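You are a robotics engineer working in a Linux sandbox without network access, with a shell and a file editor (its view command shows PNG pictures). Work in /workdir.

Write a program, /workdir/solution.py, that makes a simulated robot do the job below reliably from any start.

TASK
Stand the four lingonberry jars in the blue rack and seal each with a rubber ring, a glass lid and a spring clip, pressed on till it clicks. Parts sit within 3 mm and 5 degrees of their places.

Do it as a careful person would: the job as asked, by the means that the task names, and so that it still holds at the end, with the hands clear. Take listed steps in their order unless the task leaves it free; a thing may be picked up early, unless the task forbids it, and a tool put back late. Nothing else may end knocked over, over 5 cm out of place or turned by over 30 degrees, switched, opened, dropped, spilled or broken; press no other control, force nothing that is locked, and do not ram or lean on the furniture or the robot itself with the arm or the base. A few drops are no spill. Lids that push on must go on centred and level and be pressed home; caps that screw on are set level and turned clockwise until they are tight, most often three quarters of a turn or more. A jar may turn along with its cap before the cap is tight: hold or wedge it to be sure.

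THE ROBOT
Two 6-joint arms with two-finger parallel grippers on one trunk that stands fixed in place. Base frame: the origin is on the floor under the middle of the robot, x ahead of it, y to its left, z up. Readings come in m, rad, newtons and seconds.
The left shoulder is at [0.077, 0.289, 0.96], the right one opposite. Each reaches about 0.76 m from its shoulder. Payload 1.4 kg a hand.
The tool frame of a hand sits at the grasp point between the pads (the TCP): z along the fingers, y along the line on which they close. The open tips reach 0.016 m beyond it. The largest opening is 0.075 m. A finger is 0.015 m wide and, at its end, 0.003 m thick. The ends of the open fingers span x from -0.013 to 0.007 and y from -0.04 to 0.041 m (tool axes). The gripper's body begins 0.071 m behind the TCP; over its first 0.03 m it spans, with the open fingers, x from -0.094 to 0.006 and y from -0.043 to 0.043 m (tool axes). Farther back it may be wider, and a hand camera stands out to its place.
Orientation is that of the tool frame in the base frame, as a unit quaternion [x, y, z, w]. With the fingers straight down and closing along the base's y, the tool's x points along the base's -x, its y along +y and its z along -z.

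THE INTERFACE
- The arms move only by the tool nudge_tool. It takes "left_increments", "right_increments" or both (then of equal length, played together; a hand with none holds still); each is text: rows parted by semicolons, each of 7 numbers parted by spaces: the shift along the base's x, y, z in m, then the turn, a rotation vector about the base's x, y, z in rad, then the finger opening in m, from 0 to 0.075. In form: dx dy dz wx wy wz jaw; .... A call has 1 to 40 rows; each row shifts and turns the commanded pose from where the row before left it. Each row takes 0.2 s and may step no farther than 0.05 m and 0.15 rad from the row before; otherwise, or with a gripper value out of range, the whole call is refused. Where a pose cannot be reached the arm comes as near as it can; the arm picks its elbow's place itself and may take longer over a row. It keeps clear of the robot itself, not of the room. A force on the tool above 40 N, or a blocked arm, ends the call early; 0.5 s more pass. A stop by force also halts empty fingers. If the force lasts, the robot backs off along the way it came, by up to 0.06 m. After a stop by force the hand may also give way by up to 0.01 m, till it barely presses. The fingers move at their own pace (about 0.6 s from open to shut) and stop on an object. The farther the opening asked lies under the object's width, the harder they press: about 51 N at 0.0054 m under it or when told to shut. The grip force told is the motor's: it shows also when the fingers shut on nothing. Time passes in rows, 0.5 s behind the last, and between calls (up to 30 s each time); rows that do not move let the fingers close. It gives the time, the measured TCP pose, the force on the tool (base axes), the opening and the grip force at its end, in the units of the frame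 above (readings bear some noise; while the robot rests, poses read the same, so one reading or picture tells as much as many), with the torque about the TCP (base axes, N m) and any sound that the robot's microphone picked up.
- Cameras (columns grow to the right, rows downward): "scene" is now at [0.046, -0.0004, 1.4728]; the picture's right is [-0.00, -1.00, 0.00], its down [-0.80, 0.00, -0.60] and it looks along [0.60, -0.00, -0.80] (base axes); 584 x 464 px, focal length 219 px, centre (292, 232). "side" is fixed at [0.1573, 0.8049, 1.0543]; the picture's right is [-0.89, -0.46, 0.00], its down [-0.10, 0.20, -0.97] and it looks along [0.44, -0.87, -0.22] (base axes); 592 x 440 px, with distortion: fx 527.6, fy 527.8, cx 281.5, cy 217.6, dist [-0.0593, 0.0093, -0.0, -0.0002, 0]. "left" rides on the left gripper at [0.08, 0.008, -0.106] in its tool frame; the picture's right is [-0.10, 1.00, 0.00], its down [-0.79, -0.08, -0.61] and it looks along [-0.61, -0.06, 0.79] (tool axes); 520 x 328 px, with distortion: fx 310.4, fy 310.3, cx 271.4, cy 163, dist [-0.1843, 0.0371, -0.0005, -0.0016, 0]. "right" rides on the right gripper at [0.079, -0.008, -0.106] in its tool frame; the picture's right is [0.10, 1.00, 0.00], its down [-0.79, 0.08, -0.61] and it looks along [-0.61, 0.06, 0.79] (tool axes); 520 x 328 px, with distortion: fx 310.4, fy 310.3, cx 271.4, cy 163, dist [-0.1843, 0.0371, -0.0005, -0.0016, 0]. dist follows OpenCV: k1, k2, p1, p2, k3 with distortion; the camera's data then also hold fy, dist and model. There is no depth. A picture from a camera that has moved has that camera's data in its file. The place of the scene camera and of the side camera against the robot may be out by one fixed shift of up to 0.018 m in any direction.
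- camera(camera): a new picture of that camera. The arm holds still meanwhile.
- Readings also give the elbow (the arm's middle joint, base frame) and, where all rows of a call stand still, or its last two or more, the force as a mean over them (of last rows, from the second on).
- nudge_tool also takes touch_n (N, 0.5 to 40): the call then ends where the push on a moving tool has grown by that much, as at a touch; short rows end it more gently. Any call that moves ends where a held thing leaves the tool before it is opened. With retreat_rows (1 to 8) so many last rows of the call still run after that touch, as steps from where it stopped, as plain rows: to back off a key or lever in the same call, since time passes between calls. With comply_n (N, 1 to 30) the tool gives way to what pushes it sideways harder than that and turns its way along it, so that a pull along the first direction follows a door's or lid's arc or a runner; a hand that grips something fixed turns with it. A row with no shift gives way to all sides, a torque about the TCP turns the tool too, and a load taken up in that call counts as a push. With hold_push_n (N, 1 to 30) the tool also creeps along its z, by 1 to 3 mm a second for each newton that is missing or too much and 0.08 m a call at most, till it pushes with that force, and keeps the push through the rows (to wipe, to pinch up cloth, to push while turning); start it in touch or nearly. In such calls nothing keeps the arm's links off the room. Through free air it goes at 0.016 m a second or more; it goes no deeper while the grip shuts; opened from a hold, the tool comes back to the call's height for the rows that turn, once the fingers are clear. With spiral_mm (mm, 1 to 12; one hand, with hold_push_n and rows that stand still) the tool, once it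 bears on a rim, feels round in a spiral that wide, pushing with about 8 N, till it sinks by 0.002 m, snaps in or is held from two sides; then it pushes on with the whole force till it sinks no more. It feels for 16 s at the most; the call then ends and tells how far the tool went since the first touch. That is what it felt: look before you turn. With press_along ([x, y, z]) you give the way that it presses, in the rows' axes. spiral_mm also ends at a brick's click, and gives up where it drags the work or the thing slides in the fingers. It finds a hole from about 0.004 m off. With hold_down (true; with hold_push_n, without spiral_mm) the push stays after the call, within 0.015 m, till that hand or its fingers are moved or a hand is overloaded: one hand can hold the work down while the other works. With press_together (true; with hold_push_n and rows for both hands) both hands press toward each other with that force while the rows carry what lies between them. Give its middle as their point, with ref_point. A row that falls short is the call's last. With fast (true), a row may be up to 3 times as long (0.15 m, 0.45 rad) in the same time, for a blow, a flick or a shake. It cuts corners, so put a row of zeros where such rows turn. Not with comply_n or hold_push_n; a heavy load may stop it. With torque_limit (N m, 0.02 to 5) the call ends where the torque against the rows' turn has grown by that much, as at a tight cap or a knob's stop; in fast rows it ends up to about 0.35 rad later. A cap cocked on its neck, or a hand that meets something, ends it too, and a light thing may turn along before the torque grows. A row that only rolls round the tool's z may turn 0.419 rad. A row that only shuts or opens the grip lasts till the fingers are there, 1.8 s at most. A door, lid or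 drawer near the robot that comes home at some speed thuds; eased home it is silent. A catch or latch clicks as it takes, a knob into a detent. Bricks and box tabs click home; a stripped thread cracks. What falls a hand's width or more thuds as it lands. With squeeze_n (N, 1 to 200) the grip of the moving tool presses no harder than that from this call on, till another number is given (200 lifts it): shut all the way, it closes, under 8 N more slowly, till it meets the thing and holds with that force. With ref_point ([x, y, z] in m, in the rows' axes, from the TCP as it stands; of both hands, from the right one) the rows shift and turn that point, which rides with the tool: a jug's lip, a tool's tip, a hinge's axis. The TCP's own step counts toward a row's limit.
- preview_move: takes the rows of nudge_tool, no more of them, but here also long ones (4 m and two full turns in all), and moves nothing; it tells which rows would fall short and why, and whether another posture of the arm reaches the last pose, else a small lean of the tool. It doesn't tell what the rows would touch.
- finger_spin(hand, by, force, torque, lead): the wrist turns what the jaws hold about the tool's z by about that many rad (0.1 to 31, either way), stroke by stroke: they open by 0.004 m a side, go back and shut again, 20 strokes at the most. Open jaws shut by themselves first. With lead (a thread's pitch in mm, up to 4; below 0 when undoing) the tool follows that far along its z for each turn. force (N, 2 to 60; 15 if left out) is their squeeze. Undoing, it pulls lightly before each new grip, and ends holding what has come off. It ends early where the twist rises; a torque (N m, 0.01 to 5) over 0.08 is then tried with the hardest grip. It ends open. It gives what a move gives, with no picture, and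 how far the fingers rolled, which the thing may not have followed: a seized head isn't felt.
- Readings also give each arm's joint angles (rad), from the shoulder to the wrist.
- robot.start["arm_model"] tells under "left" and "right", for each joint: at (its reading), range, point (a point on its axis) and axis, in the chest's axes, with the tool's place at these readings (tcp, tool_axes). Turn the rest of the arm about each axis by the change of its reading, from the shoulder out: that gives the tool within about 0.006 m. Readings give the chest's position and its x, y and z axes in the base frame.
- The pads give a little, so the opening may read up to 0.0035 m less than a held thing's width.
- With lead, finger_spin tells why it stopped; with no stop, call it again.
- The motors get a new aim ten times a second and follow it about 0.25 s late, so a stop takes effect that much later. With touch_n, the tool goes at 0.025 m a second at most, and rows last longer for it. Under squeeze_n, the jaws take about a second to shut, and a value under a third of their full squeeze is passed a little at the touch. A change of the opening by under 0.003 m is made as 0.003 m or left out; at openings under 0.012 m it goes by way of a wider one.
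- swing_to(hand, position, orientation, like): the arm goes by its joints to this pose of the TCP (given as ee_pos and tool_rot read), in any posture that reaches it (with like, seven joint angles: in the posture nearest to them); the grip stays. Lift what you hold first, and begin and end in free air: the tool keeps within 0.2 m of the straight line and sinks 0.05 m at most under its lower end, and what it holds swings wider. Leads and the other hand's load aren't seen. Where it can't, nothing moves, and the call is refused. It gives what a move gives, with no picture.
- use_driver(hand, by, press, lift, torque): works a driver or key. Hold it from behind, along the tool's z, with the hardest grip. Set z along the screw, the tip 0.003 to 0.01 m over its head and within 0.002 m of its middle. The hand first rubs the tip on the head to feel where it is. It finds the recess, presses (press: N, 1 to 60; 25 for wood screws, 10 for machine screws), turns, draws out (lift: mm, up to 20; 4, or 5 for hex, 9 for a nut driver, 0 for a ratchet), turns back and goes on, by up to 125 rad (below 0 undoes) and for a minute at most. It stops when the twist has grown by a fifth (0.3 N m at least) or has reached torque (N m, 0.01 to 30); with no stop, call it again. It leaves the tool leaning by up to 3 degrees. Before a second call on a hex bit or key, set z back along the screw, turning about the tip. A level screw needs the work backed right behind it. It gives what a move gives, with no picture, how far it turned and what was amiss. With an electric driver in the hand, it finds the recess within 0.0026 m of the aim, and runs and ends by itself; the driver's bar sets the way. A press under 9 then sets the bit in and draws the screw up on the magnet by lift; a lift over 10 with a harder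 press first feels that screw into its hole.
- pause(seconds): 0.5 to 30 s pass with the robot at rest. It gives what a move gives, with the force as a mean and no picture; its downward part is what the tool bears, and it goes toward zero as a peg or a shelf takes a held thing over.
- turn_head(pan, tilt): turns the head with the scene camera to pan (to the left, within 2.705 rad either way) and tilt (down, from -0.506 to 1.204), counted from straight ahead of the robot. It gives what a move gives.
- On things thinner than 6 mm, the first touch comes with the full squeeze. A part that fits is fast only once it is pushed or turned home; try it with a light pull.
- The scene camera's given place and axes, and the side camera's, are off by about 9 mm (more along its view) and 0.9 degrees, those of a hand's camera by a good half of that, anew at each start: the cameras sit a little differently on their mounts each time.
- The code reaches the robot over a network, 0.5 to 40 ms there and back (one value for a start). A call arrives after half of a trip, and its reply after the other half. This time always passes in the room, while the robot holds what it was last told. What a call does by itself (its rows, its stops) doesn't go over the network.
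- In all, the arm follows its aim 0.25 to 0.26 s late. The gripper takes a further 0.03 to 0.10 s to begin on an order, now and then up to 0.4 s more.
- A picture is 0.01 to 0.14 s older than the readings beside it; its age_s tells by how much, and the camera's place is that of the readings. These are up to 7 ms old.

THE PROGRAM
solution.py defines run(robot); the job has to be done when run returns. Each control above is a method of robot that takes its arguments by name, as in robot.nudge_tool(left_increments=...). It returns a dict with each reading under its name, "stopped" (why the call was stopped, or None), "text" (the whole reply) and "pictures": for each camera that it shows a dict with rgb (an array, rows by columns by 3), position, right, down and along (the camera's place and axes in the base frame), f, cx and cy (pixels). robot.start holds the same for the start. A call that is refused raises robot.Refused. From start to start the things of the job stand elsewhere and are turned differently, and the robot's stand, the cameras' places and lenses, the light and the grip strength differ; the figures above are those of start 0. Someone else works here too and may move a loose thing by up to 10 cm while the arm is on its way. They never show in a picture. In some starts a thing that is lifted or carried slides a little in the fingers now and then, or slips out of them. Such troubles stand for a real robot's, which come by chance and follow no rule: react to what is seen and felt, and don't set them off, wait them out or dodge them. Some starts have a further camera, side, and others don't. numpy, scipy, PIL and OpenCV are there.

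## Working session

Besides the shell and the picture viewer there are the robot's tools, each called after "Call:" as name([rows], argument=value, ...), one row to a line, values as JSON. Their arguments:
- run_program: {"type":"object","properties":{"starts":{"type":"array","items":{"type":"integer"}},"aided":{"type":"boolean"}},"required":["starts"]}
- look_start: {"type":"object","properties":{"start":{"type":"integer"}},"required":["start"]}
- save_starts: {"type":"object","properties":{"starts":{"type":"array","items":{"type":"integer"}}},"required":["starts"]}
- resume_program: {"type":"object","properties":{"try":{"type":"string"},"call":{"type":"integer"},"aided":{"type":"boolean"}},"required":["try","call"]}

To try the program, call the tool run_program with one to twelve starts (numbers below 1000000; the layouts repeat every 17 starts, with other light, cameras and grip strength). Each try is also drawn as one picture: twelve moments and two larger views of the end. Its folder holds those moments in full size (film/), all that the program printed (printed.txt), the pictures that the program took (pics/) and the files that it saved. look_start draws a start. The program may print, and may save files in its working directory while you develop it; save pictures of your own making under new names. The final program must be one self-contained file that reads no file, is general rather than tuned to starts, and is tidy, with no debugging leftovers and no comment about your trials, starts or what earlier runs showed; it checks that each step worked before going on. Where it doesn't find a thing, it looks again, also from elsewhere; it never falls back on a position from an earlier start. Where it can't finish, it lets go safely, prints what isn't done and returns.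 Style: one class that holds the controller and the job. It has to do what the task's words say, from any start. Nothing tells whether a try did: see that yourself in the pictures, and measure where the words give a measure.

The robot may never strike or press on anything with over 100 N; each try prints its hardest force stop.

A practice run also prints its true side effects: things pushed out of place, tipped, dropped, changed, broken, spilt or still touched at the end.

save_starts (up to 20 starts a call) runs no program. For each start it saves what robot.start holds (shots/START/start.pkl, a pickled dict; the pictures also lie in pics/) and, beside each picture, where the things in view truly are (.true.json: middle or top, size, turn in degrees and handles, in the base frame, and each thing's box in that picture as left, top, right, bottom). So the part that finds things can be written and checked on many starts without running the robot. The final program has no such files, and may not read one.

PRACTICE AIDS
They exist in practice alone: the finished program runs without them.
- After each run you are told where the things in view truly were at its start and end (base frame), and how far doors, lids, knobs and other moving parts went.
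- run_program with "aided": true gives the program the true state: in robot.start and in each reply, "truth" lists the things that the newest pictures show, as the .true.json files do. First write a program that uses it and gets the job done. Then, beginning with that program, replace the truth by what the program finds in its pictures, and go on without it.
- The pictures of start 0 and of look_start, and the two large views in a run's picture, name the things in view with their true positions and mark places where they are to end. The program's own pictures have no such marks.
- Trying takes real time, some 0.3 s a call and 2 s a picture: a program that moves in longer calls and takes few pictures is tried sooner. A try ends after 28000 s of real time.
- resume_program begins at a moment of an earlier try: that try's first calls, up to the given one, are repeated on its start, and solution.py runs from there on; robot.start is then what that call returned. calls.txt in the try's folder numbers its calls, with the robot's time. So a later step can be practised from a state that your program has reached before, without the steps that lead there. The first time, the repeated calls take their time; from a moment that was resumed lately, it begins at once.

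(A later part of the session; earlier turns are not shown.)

```bash
cd /workdir && ls && wc -l src/* job.py && cat build.sh && cat lq.sh && cat lg.sh
```

```text
__pycache__
an1.py
an2.py
an3.py
build.sh
cal0.pkl
cal0.py
cal1.py
cal2.pkl
cal2.py
ck
dev.py
dev2.py
dev3.py
ds.py
ed.py
fing0.py
harness.py
job.py
kin0.py
kin1.py
last.sh
lay.py
lg.sh
lq.sh
lying.pkl
m1.py
mont.py
old
pics
plt.py
runs
rx.py
shots
solution.py
src
start0
sv.py
t0.py
t1.py
t10.py
t11.py
t12.py
t13.py
t14.py
t15.py
t16.py
t17.py
t18.py
t19.py
t2.py
t20.py
t21.py
t22.py
t23.py
t24.py
t25.py
t26.py
t27.py
t28.py
t29.py
t3.py
t30.py
t31.py
t32.py
t33.py
t34.py
t35.py
t36.py
t37.py
t4.py
t5.py
t6.py
t7.py
t8.py
t9.py
up.py
v
vis0.py
wrap.py
   539 src/a_base.py
   263 src/b_vis.py
   360 src/c_arm.py
   152 src/d_find.py
   115 src/d_plan.py
   172 src/d_take.py
   128 src/d_zput.py
   136 src/d_zzjob.py
  1865 job.py
  3730 total
#!/bin/bash
cd /workdir; cat src/a_base.py src/b_vis.py src/c_arm.py $(ls src/d_*.py 2>/dev/null) > job.py; python3 -m py_compile job.py
#!/bin/bash
# lq.sh run... : only what went other than smoothly
for r in "$@"; do echo "== $r"; awk '/=== step/{h=$0; sub(/plan [0-9.]*s /,"",h); sub(/=== step/,"#",h); split(substr($1,2),a," "); if(n&&a[1]-n>60)print "   (slow: " a[1]-n " calls) " p; n=a[1]; p=h; shown=0; if(/None$/)print h; next}
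/left the tool|heard: snap/ && !/thud/{next}
/TROUBLE|NOT SEEN|stacks|real|Error|LIMIT|  !|lower False|again None|EXAMINE [a-z]* (crooked|missing)|rack None|jar None/{if(!shown&&!/stacks|real/){print h; shown=1}; print}' runs/$r/out.txt | cut -c1-150; done
#!/bin/bash
# lg.sh run : brief log
grep -E "===|TROUBLE|EXAMINE|NOT SEEN|PINCH|stacks|real|Error|LIMIT|  !|lower False|press" runs/$1/out.txt | grep -v "left the tool\|heard: snap'\]" | sed -e 's/EXAMINE//; s/known /k/; s/plan [0-9.]*s //; s/=== step/#/' | cut -c1-${2:-150}
```

```bash
cd /workdir && cat src/a_base.py
```

```text
"""Stands four jars in a rack and seals each with a rubber ring, a glass lid and a spring clip."""
from itertools import permutations, product
from types import SimpleNamespace as Record

import cv2
import numpy as np

X, Y, UP = np.eye(3)
FINGERS_DOWN = np.diag([-1.0, 1.0, -1.0])
DEG = np.pi / 180
MM = 0.001

# The arm: link lengths, joint ranges, and the joints' dead bands (rad) and stiffness (N m per rad).
UPPER_ARM, FOREARM, FOREARM_BEND, WRIST = 0.264, np.hypot(0.245, 0.06), np.arctan2(0.06, 0.245), 0.074
WRIST_TO_TCP = np.array([0.044, 0.0, 0.1663])
JOINT_LOW = np.array([-2.5, -1.53, 0.04, -1.53, 0.04, -2.05])
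JOINT_HIGH = np.array([2.5, 2.05, 3.05, 1.53, 3.1, 2.05])
DEAD_BAND = np.array([0.005, 0.016, -0.012, 0.011, 0.009, 0.007])
STIFFNESS = np.array([80.0, 80.0, 80.0, 10.0, 10.0, 10.0])
FADE = (1.7, 1.5, 1.3, 1.15, 1.0, 0.85, 0.7)

# The hand in its tool frame. A finger's outline is (x, thickness, z), round from the back of the pad.
OPEN = 0.075
FINGER = MM * np.array([(-35.9, 0, -30), (-29.2, 0, -20), (-22.4, 0, -10), (-16, 0, 0), (-9.4, 0, 8), (-1.9, 0, 16),
                        (9, 0, 16), (9, 2.7, 16), (9, 4.7, 5), (9, 6.2, -5), (9, 8.8, -15), (9, 13.2, -25),
                        (9, 17.3, -35), (9, 21.4, -45)])
FINGER_ROOT = MM * np.array([(-63, 0, -38), (-94, 0, -50), (-94, 22, -68), (9, 22, -68), (9, 0, -68)])
PAD, PAD_END, PIVOT = MM * np.array([(2.5, 0.0, 9.0), (4.0, 0.0, 13.0), (0.0, 0.0, -2.0)])
LEANS = np.arange(-25, 41, 5) * DEG
PALM = MM * np.array([(x, y, -68) for x in (-100, 6) for y in (-64, 64)])
HAND = MM * np.array([(x, y, z) for x in (-94, -60, -27, 6) for y in (-55, -18, 18, 55) for z in (-71, -101)]
                     + [(88 + x, y, -117 + z) for x in (-20, 0, 20) for y in (-22, 0, 22) for z in (-20, 0, 20)]
                     + [(x, 0, -125) for x in (20, 45)])
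BASE_FRONT, BASE_TOP = 0.170, 0.890

# Heights in the base frame, and the rack.
TABLE, BOARD, ON_PUCK, PLATE = 0.740, 0.750, 0.766, 0.746
PLATE_RADIUS, WELL_OFFSET, RIM_OUTER, RIM_INNER, RIM_HEIGHT = 0.110, 0.050, 0.0317, 0.0278, 0.014

# The table within the arms' reach, as a grid of places to be searched.
SPOTS = np.array([[(x, y, BOARD) for y in np.arange(-0.7, 0.71, 0.02)] for x in np.arange(0.2, 0.73, 0.02)])

# The parts in the order in which they go on. Heights count from a part's underside: `seat` is where that lies in the
# finished rack, `top` the height of its most telling outline, and `tips` that of the fingertips that hold it. At `hover`
# over its seat it is clear of what lies below, and if it stops at `caught` it has met something. `approach` and `widths`
# are the hand's opening before and in the grip, and `sides` is where it is gripped (0: across its middle). `sure` is
# the least score that shows the part somewhere on the table, `shown` the least one that shows it in its place.
PARTS = {"jar": Record(seat=0.7475, top=0.061, tips=0.047, hover=0.028, caught=0.0065, approach=OPEN,
                       widths=(0.049, 0.062), sides=(0,), force=25, sure=0.5, shown=0.38),
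         "ring": Record(seat=0.812, top=0.002, tips=-0.005, hover=0.024, caught=0.0, approach=0.018,
                        widths=(0.002, 0.011), sides=(-1, 1), force=200, sure=0.62, shown=0.7),
         "lid": Record(seat=0.8145, top=0.011, tips=-0.001, hover=0.02, caught=0.005, approach=OPEN,
                       widths=(0.049, 0.059), sides=(0,), force=20, sure=0.62, shown=0.55),
         "clip": Record(seat=0.8045, top=0.026, tips=0.030, hover=0.036, caught=0.014, approach=0.05,
                        widths=(0.01, 0.018), sides=(0,), force=15, sure=0.54, shown=0.46)}
NECK_TOP = 0.8205

# How far a body may be expected to shift and turn from a guessed pose: a jar on its side, whose outline says little of
# its slope, and the rack.
ON_ITS_SIDE, UPRIGHT = [0.005, 0.005, 0.002, 0.01, 0.01, 0.1], [0.01, 0.01, 0.0005, 0.003, 0.003, 0.1]

# A move that costs more than this is not made.
AWKWARD = 60

# A ring: the radius of its wall's middle, the opening that just pinches it, and how it hangs when it is off its seat.
WALL, RING_PINCH, HANG_SHIFT, HANG = 0.025, 0.0568, 0.009, 31 * DEG


# ---------------------------------------------------------------- geometry

def turn(vector):
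    """The rotation matrix of a rotation vector."""
    return cv2.Rodrigues(np.asarray(vector, float))[0]


def turn_between(first, second):
    """The rotation vector, in base axes, that takes one orientation to another."""
    return cv2.Rodrigues(second @ first.T)[0].ravel()


def from_quaternion(quaternion):
    sine = np.linalg.norm(quaternion[:3])
    return turn(np.asarray(quaternion[:3]) / max(sine, 1e-9) * 2 * np.arctan2(sine, quaternion[3]))


def unit(vectors):
    return vectors / (np.linalg.norm(vectors, axis=-1, keepdims=True) + 1e-12)


def flat(vector):
    return np.array([vector[0], vector[1], 0.0])


def apart(first, second):
    """The horizontal distance between two points."""
    return np.hypot(first[0] - second[0], first[1] - second[1])


def angle_between(first, second):
    return np.arccos(np.clip(first @ second, -1, 1))


def tilt_to(axis):
    """The smallest rotation that takes the vertical to this axis."""
    return turn(unit(np.cross(UP, axis)) * angle_between(UP, axis))


def circle(count, radius=1.0, height=0.0):
    angles = np.arange(count) * 2 * np.pi / count
    return np.stack([radius * np.cos(angles), radius * np.sin(angles), np.full(count, height)], 1)


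def hand_frame(yaw, lean):
    """Fingers down, leaning by `lean` toward the direction `yaw`, with the camera behind them."""
    return turn(UP * yaw) @ turn(-Y * lean) @ FINGERS_DOWN


def across(yaw):
    """The direction in which the fingers close at this yaw."""
    return np.array([-np.sin(yaw), np.cos(yaw), 0.0])


def grasp_pose(tips, position, axis, yaw, lean, side=0):
    """The tool pose that holds a part with its axis through the middle of the pads or, with a side, by its wall there.
    A wall that slopes across the fingers is met half way."""
    hand, pad = hand_frame(yaw, lean), PAD_END if side else PAD
    tilt = tilt_to(unit(axis - 0.5 * abs(side) * (axis @ across(yaw)) * across(yaw)))
    height = tips + np.max((pad - FINGER[5:7]) @ hand[2])
    return position + side * WALL * tilt_to(axis) @ across(yaw) + tilt @ (UP * height - hand @ pad), tilt @ hand


def tips_height(position, frame):
    return position[2] + np.min(FINGER[5:7] @ frame[2])


def solve(residual, x, spread, scale, rounds=2):
    """Robust Gauss-Newton fit of x, which is expected within `spread` of zero."""
    for _ in range(rounds):
        errors = residual(x)
        slopes = np.stack([(residual(x + 0.01 * step) - errors) / 0.01 for step in np.diag(spread)], 1)
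        weights = 1 / (scale ** 2 + errors ** 2)
        normal = slopes.T @ (slopes * weights[:, None]) + np.eye(len(x))
        x = x - spread * np.linalg.solve(normal, slopes.T @ (weights * errors) + x / spread)
    return x


# ---------------------------------------------------------------- kinematics (side: +1 left, -1 right)

def shoulder(side):
    return np.array([0.06, 0.3 * side, 0.96])


def bearing(side, point):
    offset = point - shoulder(side)
    return np.arctan2(offset[1], offset[0])


def chain(side, q):
    """The places of shoulder, elbow, wrist and hand, and the tool's orientation."""
    slope = q[1] + q[2] - np.pi / 2
    pitch = slope + q[3] - np.pi / 2
    swing = turn(UP * -side * q[0])
    links = [(0.02, 0, 0), (UPPER_ARM * np.sin(q[1]), 0, UPPER_ARM * np.cos(q[1])),
             (FOREARM * np.cos(FOREARM_BEND - slope), 0, FOREARM * np.sin(FOREARM_BEND - slope)),
             (-WRIST * np.sin(pitch), 0, -WRIST * np.cos(pitch))]
    frame = swing @ turn(Y * pitch) @ turn(X * side * (q[4] - np.pi / 2)) @ turn(UP * side * q[5]) @ FINGERS_DOWN
    return shoulder(side) + np.cumsum(links, 0) @ swing.T, frame


def forward(side, q):
    places, frame = chain(side, q)
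    return places[3] + frame @ WRIST_TO_TCP, frame


def inverse(side, position, frame):
    """The joint angles for a tool pose, and how much farther the elbow could stretch."""
    hand = position - frame @ WRIST_TO_TCP - shoulder(side)
    swing = np.arctan2(hand[1], hand[0])
    local = turn(UP * -swing) @ frame @ FINGERS_DOWN
    pitch = np.arctan2(local[0, 2], local[2, 2])
    out = np.hypot(hand[0], hand[1]) + WRIST * np.sin(pitch) - 0.02
    high = hand[2] + WRIST * np.cos(pitch)
    span = np.hypot(out, high)
    cosine = (span ** 2 + UPPER_ARM ** 2 - FOREARM ** 2) / (2 * span * UPPER_ARM)
    upper = np.arctan2(high, out) + np.arccos(np.clip(cosine, -1, 1))
    slope = FOREARM_BEND - np.arctan2(high - UPPER_ARM * np.sin(upper), out - UPPER_ARM * np.cos(upper))
    q = [-side * swing, np.pi / 2 - upper, slope + upper, np.pi / 2 + pitch - slope,
         np.pi / 2 - side * np.arcsin(np.clip(local[1, 2], -1, 1)), side * np.arctan2(local[1, 0], local[1, 1])]
    return np.array(q), UPPER_ARM + FOREARM - span


def weight_torques(side, q):
    """Roughly what each joint bears of the arm's own weight, in units of 10 N m."""
    places, frame = chain(side, q)
    swing = turn(UP * -side * q[0])
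    pitch = q[1] + q[2] + q[3] - np.pi
    axes = np.array([UP, swing[:, 1], swing[:, 1], swing[:, 1], side * swing @ turn(Y * pitch)[:, 0], -side * frame[:, 2]])
    centres = np.array([places[:2].mean(0), places[1:3].mean(0), places[3], places[3] + 0.06 * frame[:, 2]])
    borne = np.array([1.3, 1.0, 0.45, 0.9]) * (np.arange(6)[:, None] <= np.array([1, 2, 3, 5]))
    levers = borne @ centres - borne.sum(1)[:, None] * places[[0, 0, 1, 2, 3, 3]]
    return 0.981 * (levers[:, 0] * axes[:, 1] - levers[:, 1] * axes[:, 0])


def joint_errors(side, q, flaws):
    """How far the links lie from the motors' readings. flaws: six offsets, six compliances, the base's shift."""
    return flaws[:6] + flaws[6:12] * weight_torques(side, q)


def true_pose(side, q, flaws):
    position, frame = forward(side, q + joint_errors(side, q, flaws))
    return position + flaws[12:], frame


def pad_moves(side, q):
    """How the middle of the pads moves with each joint."""
    places = [position + frame @ PAD for position, frame in (forward(side, q + step) for step in 1e-4 * np.eye(7, 6))]
    return (np.array(places[:6]) - places[6]) / 1e-4


def dither(side, q):
    """A joint step that breaks every joint's friction while the pads nearly stay where they are."""
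    moves = pad_moves(side, q)
    step = DEAD_BAND.copy()
    step[1] += 0.035 * max(np.linalg.norm(moves[0]) - 0.3, 0)
    step[4] *= -np.sign(moves[0] @ moves[4])
    step[3] *= -np.sign(moves[3] @ (step[1:3] @ moves[1:3]))
    return step


# ---------------------------------------------------------------- pictures

def make_view(picture):
    return Record(rgb=np.asarray(picture["rgb"], np.float32), origin=np.array(picture["position"], float),
                  axes=np.array([picture["right"], picture["down"], picture["along"]], float).T,
                  focal=np.array([picture["f"], picture.get("fy", picture["f"])]),
                  centre=np.array([picture["cx"], picture["cy"]], float),
                  lens=np.array(picture.get("dist", np.zeros(5)), float),
                  hidden=np.zeros(np.shape(picture["rgb"])[:2], np.uint8))


def changed(record, **fields):
    return Record(**{**vars(record), **fields})


def project(view, points):
    local = (points - view.origin) @ view.axes
    x, y = np.moveaxis(local[..., :2] / np.maximum(local[..., 2:], 0.01), -1, 0)
    k1, k2, p1, p2, k3 = view.lens
    r2 = np.minimum(x * x + y * y, 2.5)
    radial = 1 + r2 * (k1 + r2 * (k2 + r2 * k3))
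    bent = [x * radial + 2 * p1 * x * y + p2 * (r2 + 2 * x * x), y * radial + p1 * (r2 + 2 * y * y) + 2 * p2 * x * y]
    return np.stack(bent, -1) * view.focal + view.centre


def on_level(view, pixels, height):
    """Where the rays through these pixels meet a horizontal plane."""
    pixels = np.asarray(pixels, float)
    plain = cv2.undistortPointsIter(((pixels - view.centre) / view.focal).reshape(-1, 1, 2), np.eye(3), view.lens,
                                    None, None, (cv2.TERM_CRITERIA_COUNT, 20, 0)).reshape(pixels.shape)
    rays = np.concatenate([plain, np.ones_like(plain[..., :1])], -1) @ view.axes.T
    return view.origin + rays * (height - view.origin[2]) / np.minimum(rays[..., 2:], -0.01)


def sample(image, pixels):
    grid = np.clip(pixels, -9, 9999).reshape(-1, pixels.shape[-2], 2).astype(np.float32)
    values = cv2.remap(image, grid, None, cv2.INTER_LINEAR, borderMode=cv2.BORDER_REPLICATE)
    return values.reshape(pixels.shape[:-1] + image.shape[2:])


def in_sight(view, pixels):
    rows, columns = view.hidden.shape
    inside = (pixels.min(-1) > 3) & (pixels[..., 0] < columns - 4) & (pixels[..., 1] < rows - 4)
    return inside & (sample(view.hidden, pixels) == 0)


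def paint(mask, view, points):
    """Fills the outline of a convex body."""
    pixels = np.clip(project(view, points), -4000, 4000).round().astype(np.int32)
    cv2.fillConvexPoly(mask, cv2.convexHull(pixels), 255)


def find_edges(view, pixels, normals, reach, tone):
    """Looks along each normal for the place where `tone` falls most (without one: where the colour changes most).
    Gives how far along it lies, and how strong it is."""
    steps = np.arange(-reach - 4, reach + 4.1, 0.5)
    across = normals[:, ::-1] * (-1, 1)
    lines = pixels[:, None] + normals[:, None] * steps[:, None]
    colours = sum(sample(view.rgb, lines + across[:, None] * shift) for shift in (-1, 0, 1)) / 3
    if tone is None:
        levels = np.log(colours + 15)
        falls = np.linalg.norm(levels[:, 5:-11] - levels[:, 11:-5], axis=2)
    else:
        levels = tone(colours)
        falls = levels[:, 4:-12] - levels[:, 12:-4]
    each = np.arange(len(pixels))
    best = np.argmax(falls * (1 - 0.3 * (steps[8:-8] / reach) ** 2), 1)
    near = best[:, None] + np.arange(4, 13)
    change = unit(colours[each, best + 4] - colours[each, best + 12])
    slopes = np.einsum("ntc,nc->nt", colours[each[:, None], near - 1] - colours[each[:, None], near + 1], change)
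    weights = np.maximum(slopes - 0.5 * slopes.max(1, keepdims=True), 0) + 1e-9
    offsets = (weights * steps[near]).sum(1) / weights.sum(1)
    return offsets, falls[each, best] * in_sight(view, pixels + normals * offsets[:, None])


def trace(view, outline, position, frame, reach):
    """Finds a body's edges near where they should be. `outline(eye)` gives, in the body's own frame, curves as
    (points, tangents, tone, least strength); a curve runs anticlockwise round its inside as the eye sees it."""
    found = []
    for points, tangents, tone, least in outline((view.origin - position) @ frame):
        pixels = project(view, position + points @ frame.T)
        along = unit(project(view, position + (points + 1e-4 * unit(tangents)) @ frame.T) - pixels)
        normals = along[:, ::-1] * (-1, 1)
        seen = in_sight(view, pixels) if len(points) else np.zeros(0, bool)
        if seen.any():
            offsets, strength = find_edges(view, pixels[seen], normals[seen], reach, tone)
            found.append((points[seen], pixels[seen] + normals[seen] * offsets[:, None], normals[seen], offsets,
                          strength > least))
    if not found:
        return Record(points=np.zeros((0, 3)), pixels=np.zeros((0, 2)), normals=np.zeros((0, 2)), seen=0, hits=0)
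    points, pixels, normals, offsets, good = (np.concatenate(column) for column in zip(*found))
    return Record(points=points[good], pixels=pixels[good], normals=normals[good], seen=len(good),
                  hits=np.sum(good & (np.abs(offsets) < 1.2)))


def align(views, outline, position, frame, spread, reaches):
    """Moves a body from a guessed pose till its outline lies on the edges in the pictures. `spread` is how far it may
    be expected to shift and turn. Gives the pose, the count of outline points in sight, and the share that fit."""
    x = np.zeros(6)
    for reach in reaches:
        traces = [trace(view, outline, position + x[:3], turn(x[3:]) @ frame, reach) for view in views]

        def residual(x):
            moved = turn(x[3:]) @ frame
            return np.concatenate([((project(view, position + x[:3] + edges.points @ moved.T) - edges.pixels)
                                    * edges.normals).sum(1) for view, edges in zip(views, traces)])

        x = solve(residual, x, np.asarray(spread, float), max(reach / 4, 0.6))
    position, frame = position + x[:3], turn(x[3:]) @ frame
    traces = [trace(view, outline, position, frame, 2) for view in views]
    seen = sum(edges.seen for edges in traces)
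    return Record(position=position, frame=frame, seen=seen, fit=sum(edges.hits for edges in traces) / max(seen, 1))


def blobs(mask, least):
    """The pixels of each patch in a mask that has at least this area, largest first."""
    count, labels, stats, _ = cv2.connectedComponentsWithStats(mask.astype(np.uint8))
    order = [i for i in np.argsort(-stats[:, 4]) if i and stats[i, 4] >= least]
    return [np.argwhere(labels == i)[:, ::-1] for i in order]


def darkness(colours):
    return -np.log(colours.max(-1) + 15)


def blueness(colours):
    return np.log((colours[..., 2] + 12) / (colours[..., 0] + 12))


# ---------------------------------------------------------------- outlines

def finger_outline(opening):
    pieces = [(a + (b - a) * share, b - a) for a, b in zip(FINGER, FINGER[1:]) for share in (0.15, 0.38, 0.62, 0.85)]
    points, tangents = (np.array(column) for column in zip(*pieces))
    curves = [((points + Y * opening / 2) * (1, side, 1), -side * tangents * (1, side, 1), darkness, 0.3)
              for side in (-1, 1)]
    return lambda eye: curves


def finger_points(opening):
    return [(np.vstack([FINGER, FINGER_ROOT]) + Y * opening / 2) * (1, side, 1) for side in (-1, 1)]


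def well_places():
    return [WELL_OFFSET * np.array([x, y, 0.0]) for x in (-1, 1) for y in (-1, 1)]


def plate_outline(eye):
    round_ = circle(90)
    far = (PLATE_RADIUS * round_ - eye)[:, :2] * round_[:, :2] @ (1, 1) > 0
    return [(PLATE_RADIUS * round_ + UP * np.where(far, 0, TABLE - PLATE)[:, None], np.cross(UP, round_), blueness, 0.25)]


def rack_outline(eye, tone=None):
    """The plate's far edge and both sides of each rim, from the middle of the plate's top."""
    round_ = circle(90)
    round_ = round_[(PLATE_RADIUS * round_ - eye)[:, :2] * round_[:, :2] @ (1, 1) > 0]
    curves = [(PLATE_RADIUS * round_, np.cross(UP, round_), tone, 0.15)]
    round_ = circle(36)
    for radius, sense in ((RIM_OUTER, -1), (RIM_INNER, 1)):
        points = np.vstack([well + radius * round_ for well in well_places()])
        outward = np.tile(round_, (4, 1))
        raised = sense * ((points - eye) * outward).sum(1) < 0
        curves.append((points + UP * RIM_HEIGHT * raised[:, None], sense * np.cross(UP, outward), tone, 0.15))
    return curves


def cylinder(radius, bottom, top, count=12):
    return np.vstack([circle(count, radius, bottom), circle(count, radius, top)])


# Each part's bulk in its own frame, whose origin is the middle of its underside.
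BODY = {"jar": cylinder(0.029, 0, 0.073), "ring": cylinder(0.029, 0, 0.004), "lid": cylinder(0.028, 0, 0.013),
        "clip": cylinder(0.036, 0, 0.045)}


def drum(eye, radius, bottom, top, creases=False, spacing=0.004):
    """Points and tangents on an upright cylinder's silhouette, and on its near rims if `creases`."""
    round_ = circle(int(2 * np.pi * radius / spacing) + 8)
    side_seen = round_ @ eye > radius
    points, tangents, outward = [], [], []
    for height, sense in ((bottom, -1), (top, 1)):
        end_seen = sense * (eye[2] - height) > 0
        keep = (side_seen | end_seen) if creases else (side_seen != end_seen)
        points.append(radius * round_[keep] + UP * height)
        tangents.append(np.cross(UP, round_[keep]))
        outward.append(round_[keep] if end_seen else np.tile(UP * sense, (keep.sum(), 1)))
    if np.hypot(*eye[:2]) > 1.5 * radius:
        heights = np.arange(bottom + spacing / 2, top, spacing)[:, None]
        for sense in (-1, 1):
            out = turn(UP * sense * np.arccos(radius / np.hypot(*eye[:2]))) @ unit(flat(eye))
            points.append(radius * out + UP * heights)
            tangents.append(UP + 0 * heights)
            outward.append(out + 0 * heights)
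    points, tangents, outward = np.vstack(points), np.vstack(tangents), np.vstack(outward)
    return points, tangents * np.sign((np.cross(tangents, outward) * (points - eye)).sum(1))[:, None]


def crossing(eye, points, height):
    """Where the line from each point to the eye passes this height; far away if it doesn't."""
    share = (height - points[:, 2:]) / (eye[2] - points[:, 2:] + 1e-9)
    return np.where((share > 1e-3) & (share < 1), points + (eye - points) * share, 9.0)


def unless_behind(eye, curve, *drums):
    """The part of a curve that no drum (radius, bottom, top) hides."""
    points, tangents = curve
    seen = np.ones(len(points), bool)
    for radius, bottom, top in drums:
        for height in np.linspace(bottom, top, int((top - bottom) / 0.005) + 2):
            seen &= np.linalg.norm(crossing(eye, points, height)[:, :2], axis=1) > radius - 0.0002
    return points[seen], tangents[seen]


def hoop(eye, radius, height, spacing=0.004):
    round_ = circle(int(2 * np.pi * radius / spacing) + 8)
    return radius * round_ + UP * height, np.cross(UP, round_) * np.sign(eye[2] - height)


def redness(colours):
    return np.log((colours[..., 0] + 12) / (colours[..., 1] + 12))


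def greenness(colours):
    return -redness(colours)


# Drums are (radius, bottom, top) in their part's frame. A clip's leg is a strip along a profile of (radius, 0, height).
FRUIT, HEAP = MM * np.array([(24.4, 4.9, 54.2), (18.2, 54.2, 67.2)])
FLANGE, GLASS = MM * np.array([(29.0, 60.0, 63.1), (26.4, 1.3, 60.0)])
RING, RING_HOLE = MM * np.array([28.85, 0.6, 2.6]), 0.0225
LID = MM * np.array([27.8, 1.0, 11.3])
KNOB, HUB = MM * np.array([(7.6, 32.2, 44.1), (11.0, 26.5, 27.5)])
LEG, LEG_SIDE = MM * np.array([(11.0, 0, 25.8), (28.1, 0, 25.8), (30.8, 0, 23.0), (30.1, 0, 2.9), (33.9, 0, 0)]), 0.0046

# The convex pieces of each part, for what it hides.
PIECES = {"jar": [BODY["jar"]], "lid": [BODY["lid"]],
          "ring": [cylinder(0.0035, 0, 0.003, 6) + spot for spot in circle(40, WALL)],
          "clip": [cylinder(0.0115, 0.026, 0.045)] + [np.vstack([piece - Y * 0.005, piece + Y * 0.005]) @ turn(UP * yaw * DEG)
                                                      for piece in (LEG[:2], LEG[1:]) for yaw in (0, 120, 240)]}


def only(keep, curve):
    return curve[0][keep], curve[1][keep]


def jar_outline(eye):
    """From above, the glass and the fruit's top; from the side, where the glass hardly shows, the fruit alone."""
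    if eye[2] - HEAP[2] > 0.4 * np.hypot(*eye[:2]):
        return [(*unless_behind(eye, drum(eye, *FLANGE), FRUIT, HEAP), None, 0.05),
                (*unless_behind(eye, drum(eye, *GLASS), FLANGE), None, 0.05),
                (*unless_behind(eye, hoop(eye, FRUIT[0], FRUIT[2], 0.003), HEAP), redness, 0.06),
                (*hoop(eye, HEAP[0], HEAP[2], 0.003), redness, 0.06)]
    fruit, heap = drum(eye, *FRUIT, spacing=0.003), drum(eye, *HEAP, spacing=0.003)
    beside_heap = np.abs(fruit[0] @ unit(np.cross(UP, eye))) > HEAP[0]
    base = hoop(eye, GLASS[0], GLASS[1], 0.0015)
    base_shows = (base[0] @ flat(eye) > 0.3 * GLASS[0] * np.hypot(*eye[:2])) & (eye[2] < -0.15 * np.hypot(*eye[:2]))
    return [(*only(beside_heap | (fruit[0][:, 2] < FRUIT[2] - 1e-4), fruit), redness, 0.06),
            (*unless_behind(eye, only(heap[0][:, 2] > HEAP[1] + 1e-4, heap), FRUIT), redness, 0.06),
            (*only(base_shows, base), None, 0.12)]


def lid_outline(eye):
    return [(*hoop(eye, LID[0], LID[2], 0.003), greenness, 0.05),
            (*unless_behind(eye, drum(eye, LID[0], 0, LID[1]), (LID[0], 0.003, LID[2])), None, 0.05)]


def ring_outline(eye):
    """The outside, and the near edge of the hole: a peg or a jar's neck may hide the far one."""
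    inner, tangents = hoop(eye, RING_HOLE, RING[2] if eye[2] > 0 else RING[1], 0.003)
    near = (inner - eye)[:, :2] * inner[:, :2] @ (1, 1) < 0.2 * RING_HOLE * np.hypot(*eye[:2])
    return [(*drum(eye, *RING, spacing=0.003), redness, 0.08), (inner[near], -tangents[near], redness, 0.08)]


def clip_outline(eye):
    strip = [(a + (b - a) * share + Y * LEG_SIDE * side, b - a) for a, b, count in zip(LEG, LEG[1:], (7, 1, 3, 2))
             for share in (np.arange(count) + 0.5) / count for side in (-1, 1)]
    strip += [(corner + Y * LEG_SIDE * share, Y) for corner in LEG[1:] for share in (-0.4, 0.4)]
    points, tangents = (np.array(column) for column in zip(*strip))
    turns = [turn(UP * i * 2 * np.pi / 3) for i in range(3)]
    points, tangents = np.vstack([points @ each.T for each in turns]), np.vstack([tangents @ each.T for each in turns])
    covered = np.zeros(len(points), bool)
    for each in turns:
        over = crossing(eye, points, LEG[1, 2]) @ each
        covered |= (over[:, 0] > 0) & (over[:, 0] < LEG[2, 0]) & (np.abs(over[:, 1]) < LEG_SIDE) & (points[:, 2] < LEG[2, 2])
    return [(*unless_behind(eye, only(~covered, (points, tangents)), KNOB, HUB), None, 0.04),
            (*unless_behind(eye, hoop(eye, *HUB[:2]), KNOB), None, 0.04),
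            (*drum(eye, *KNOB, creases=True, spacing=0.003), None, 0.04)]


def stack_outline(count):
    """A jar in its well with the first parts on it: `count` is 1 for the jar alone, 2 with its ring, 3 with the lid too."""
    ring_at, lid_at = (UP * (PARTS[kind].seat - PARTS["jar"].seat) for kind in ("ring", "lid"))
    floor = PLATE - PARTS["jar"].seat

    def outline(eye):
        well = [(*unless_behind(eye, drum(eye, RIM_OUTER, floor, floor + RIM_HEIGHT), GLASS, FLANGE), None, 0.1)]
        if count == 1:
            return well + jar_outline(eye)
        rim, tangents = drum(eye - ring_at, *RING, spacing=0.002)
        curves = [unless_behind(eye, drum(eye, *GLASS), (FLANGE[0], FLANGE[1], lid_at[2])), (rim + ring_at, tangents)]
        if count == 2:
            return well + [(*curve, None, 0.05) for curve in curves + [hoop(eye, HEAP[0], HEAP[2], 0.003)]]
        return well + [(*unless_behind(eye, curve, (LID[0], lid_at[2], lid_at[2] + LID[2])), None, 0.05) for curve in curves] + [
            (*hoop(eye, LID[0], lid_at[2] + LID[2], 0.002), greenness, 0.05)]

    return outline


OUTLINE = {"jar": jar_outline, "ring": ring_outline, "lid": lid_outline, "clip": clip_outline}
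```

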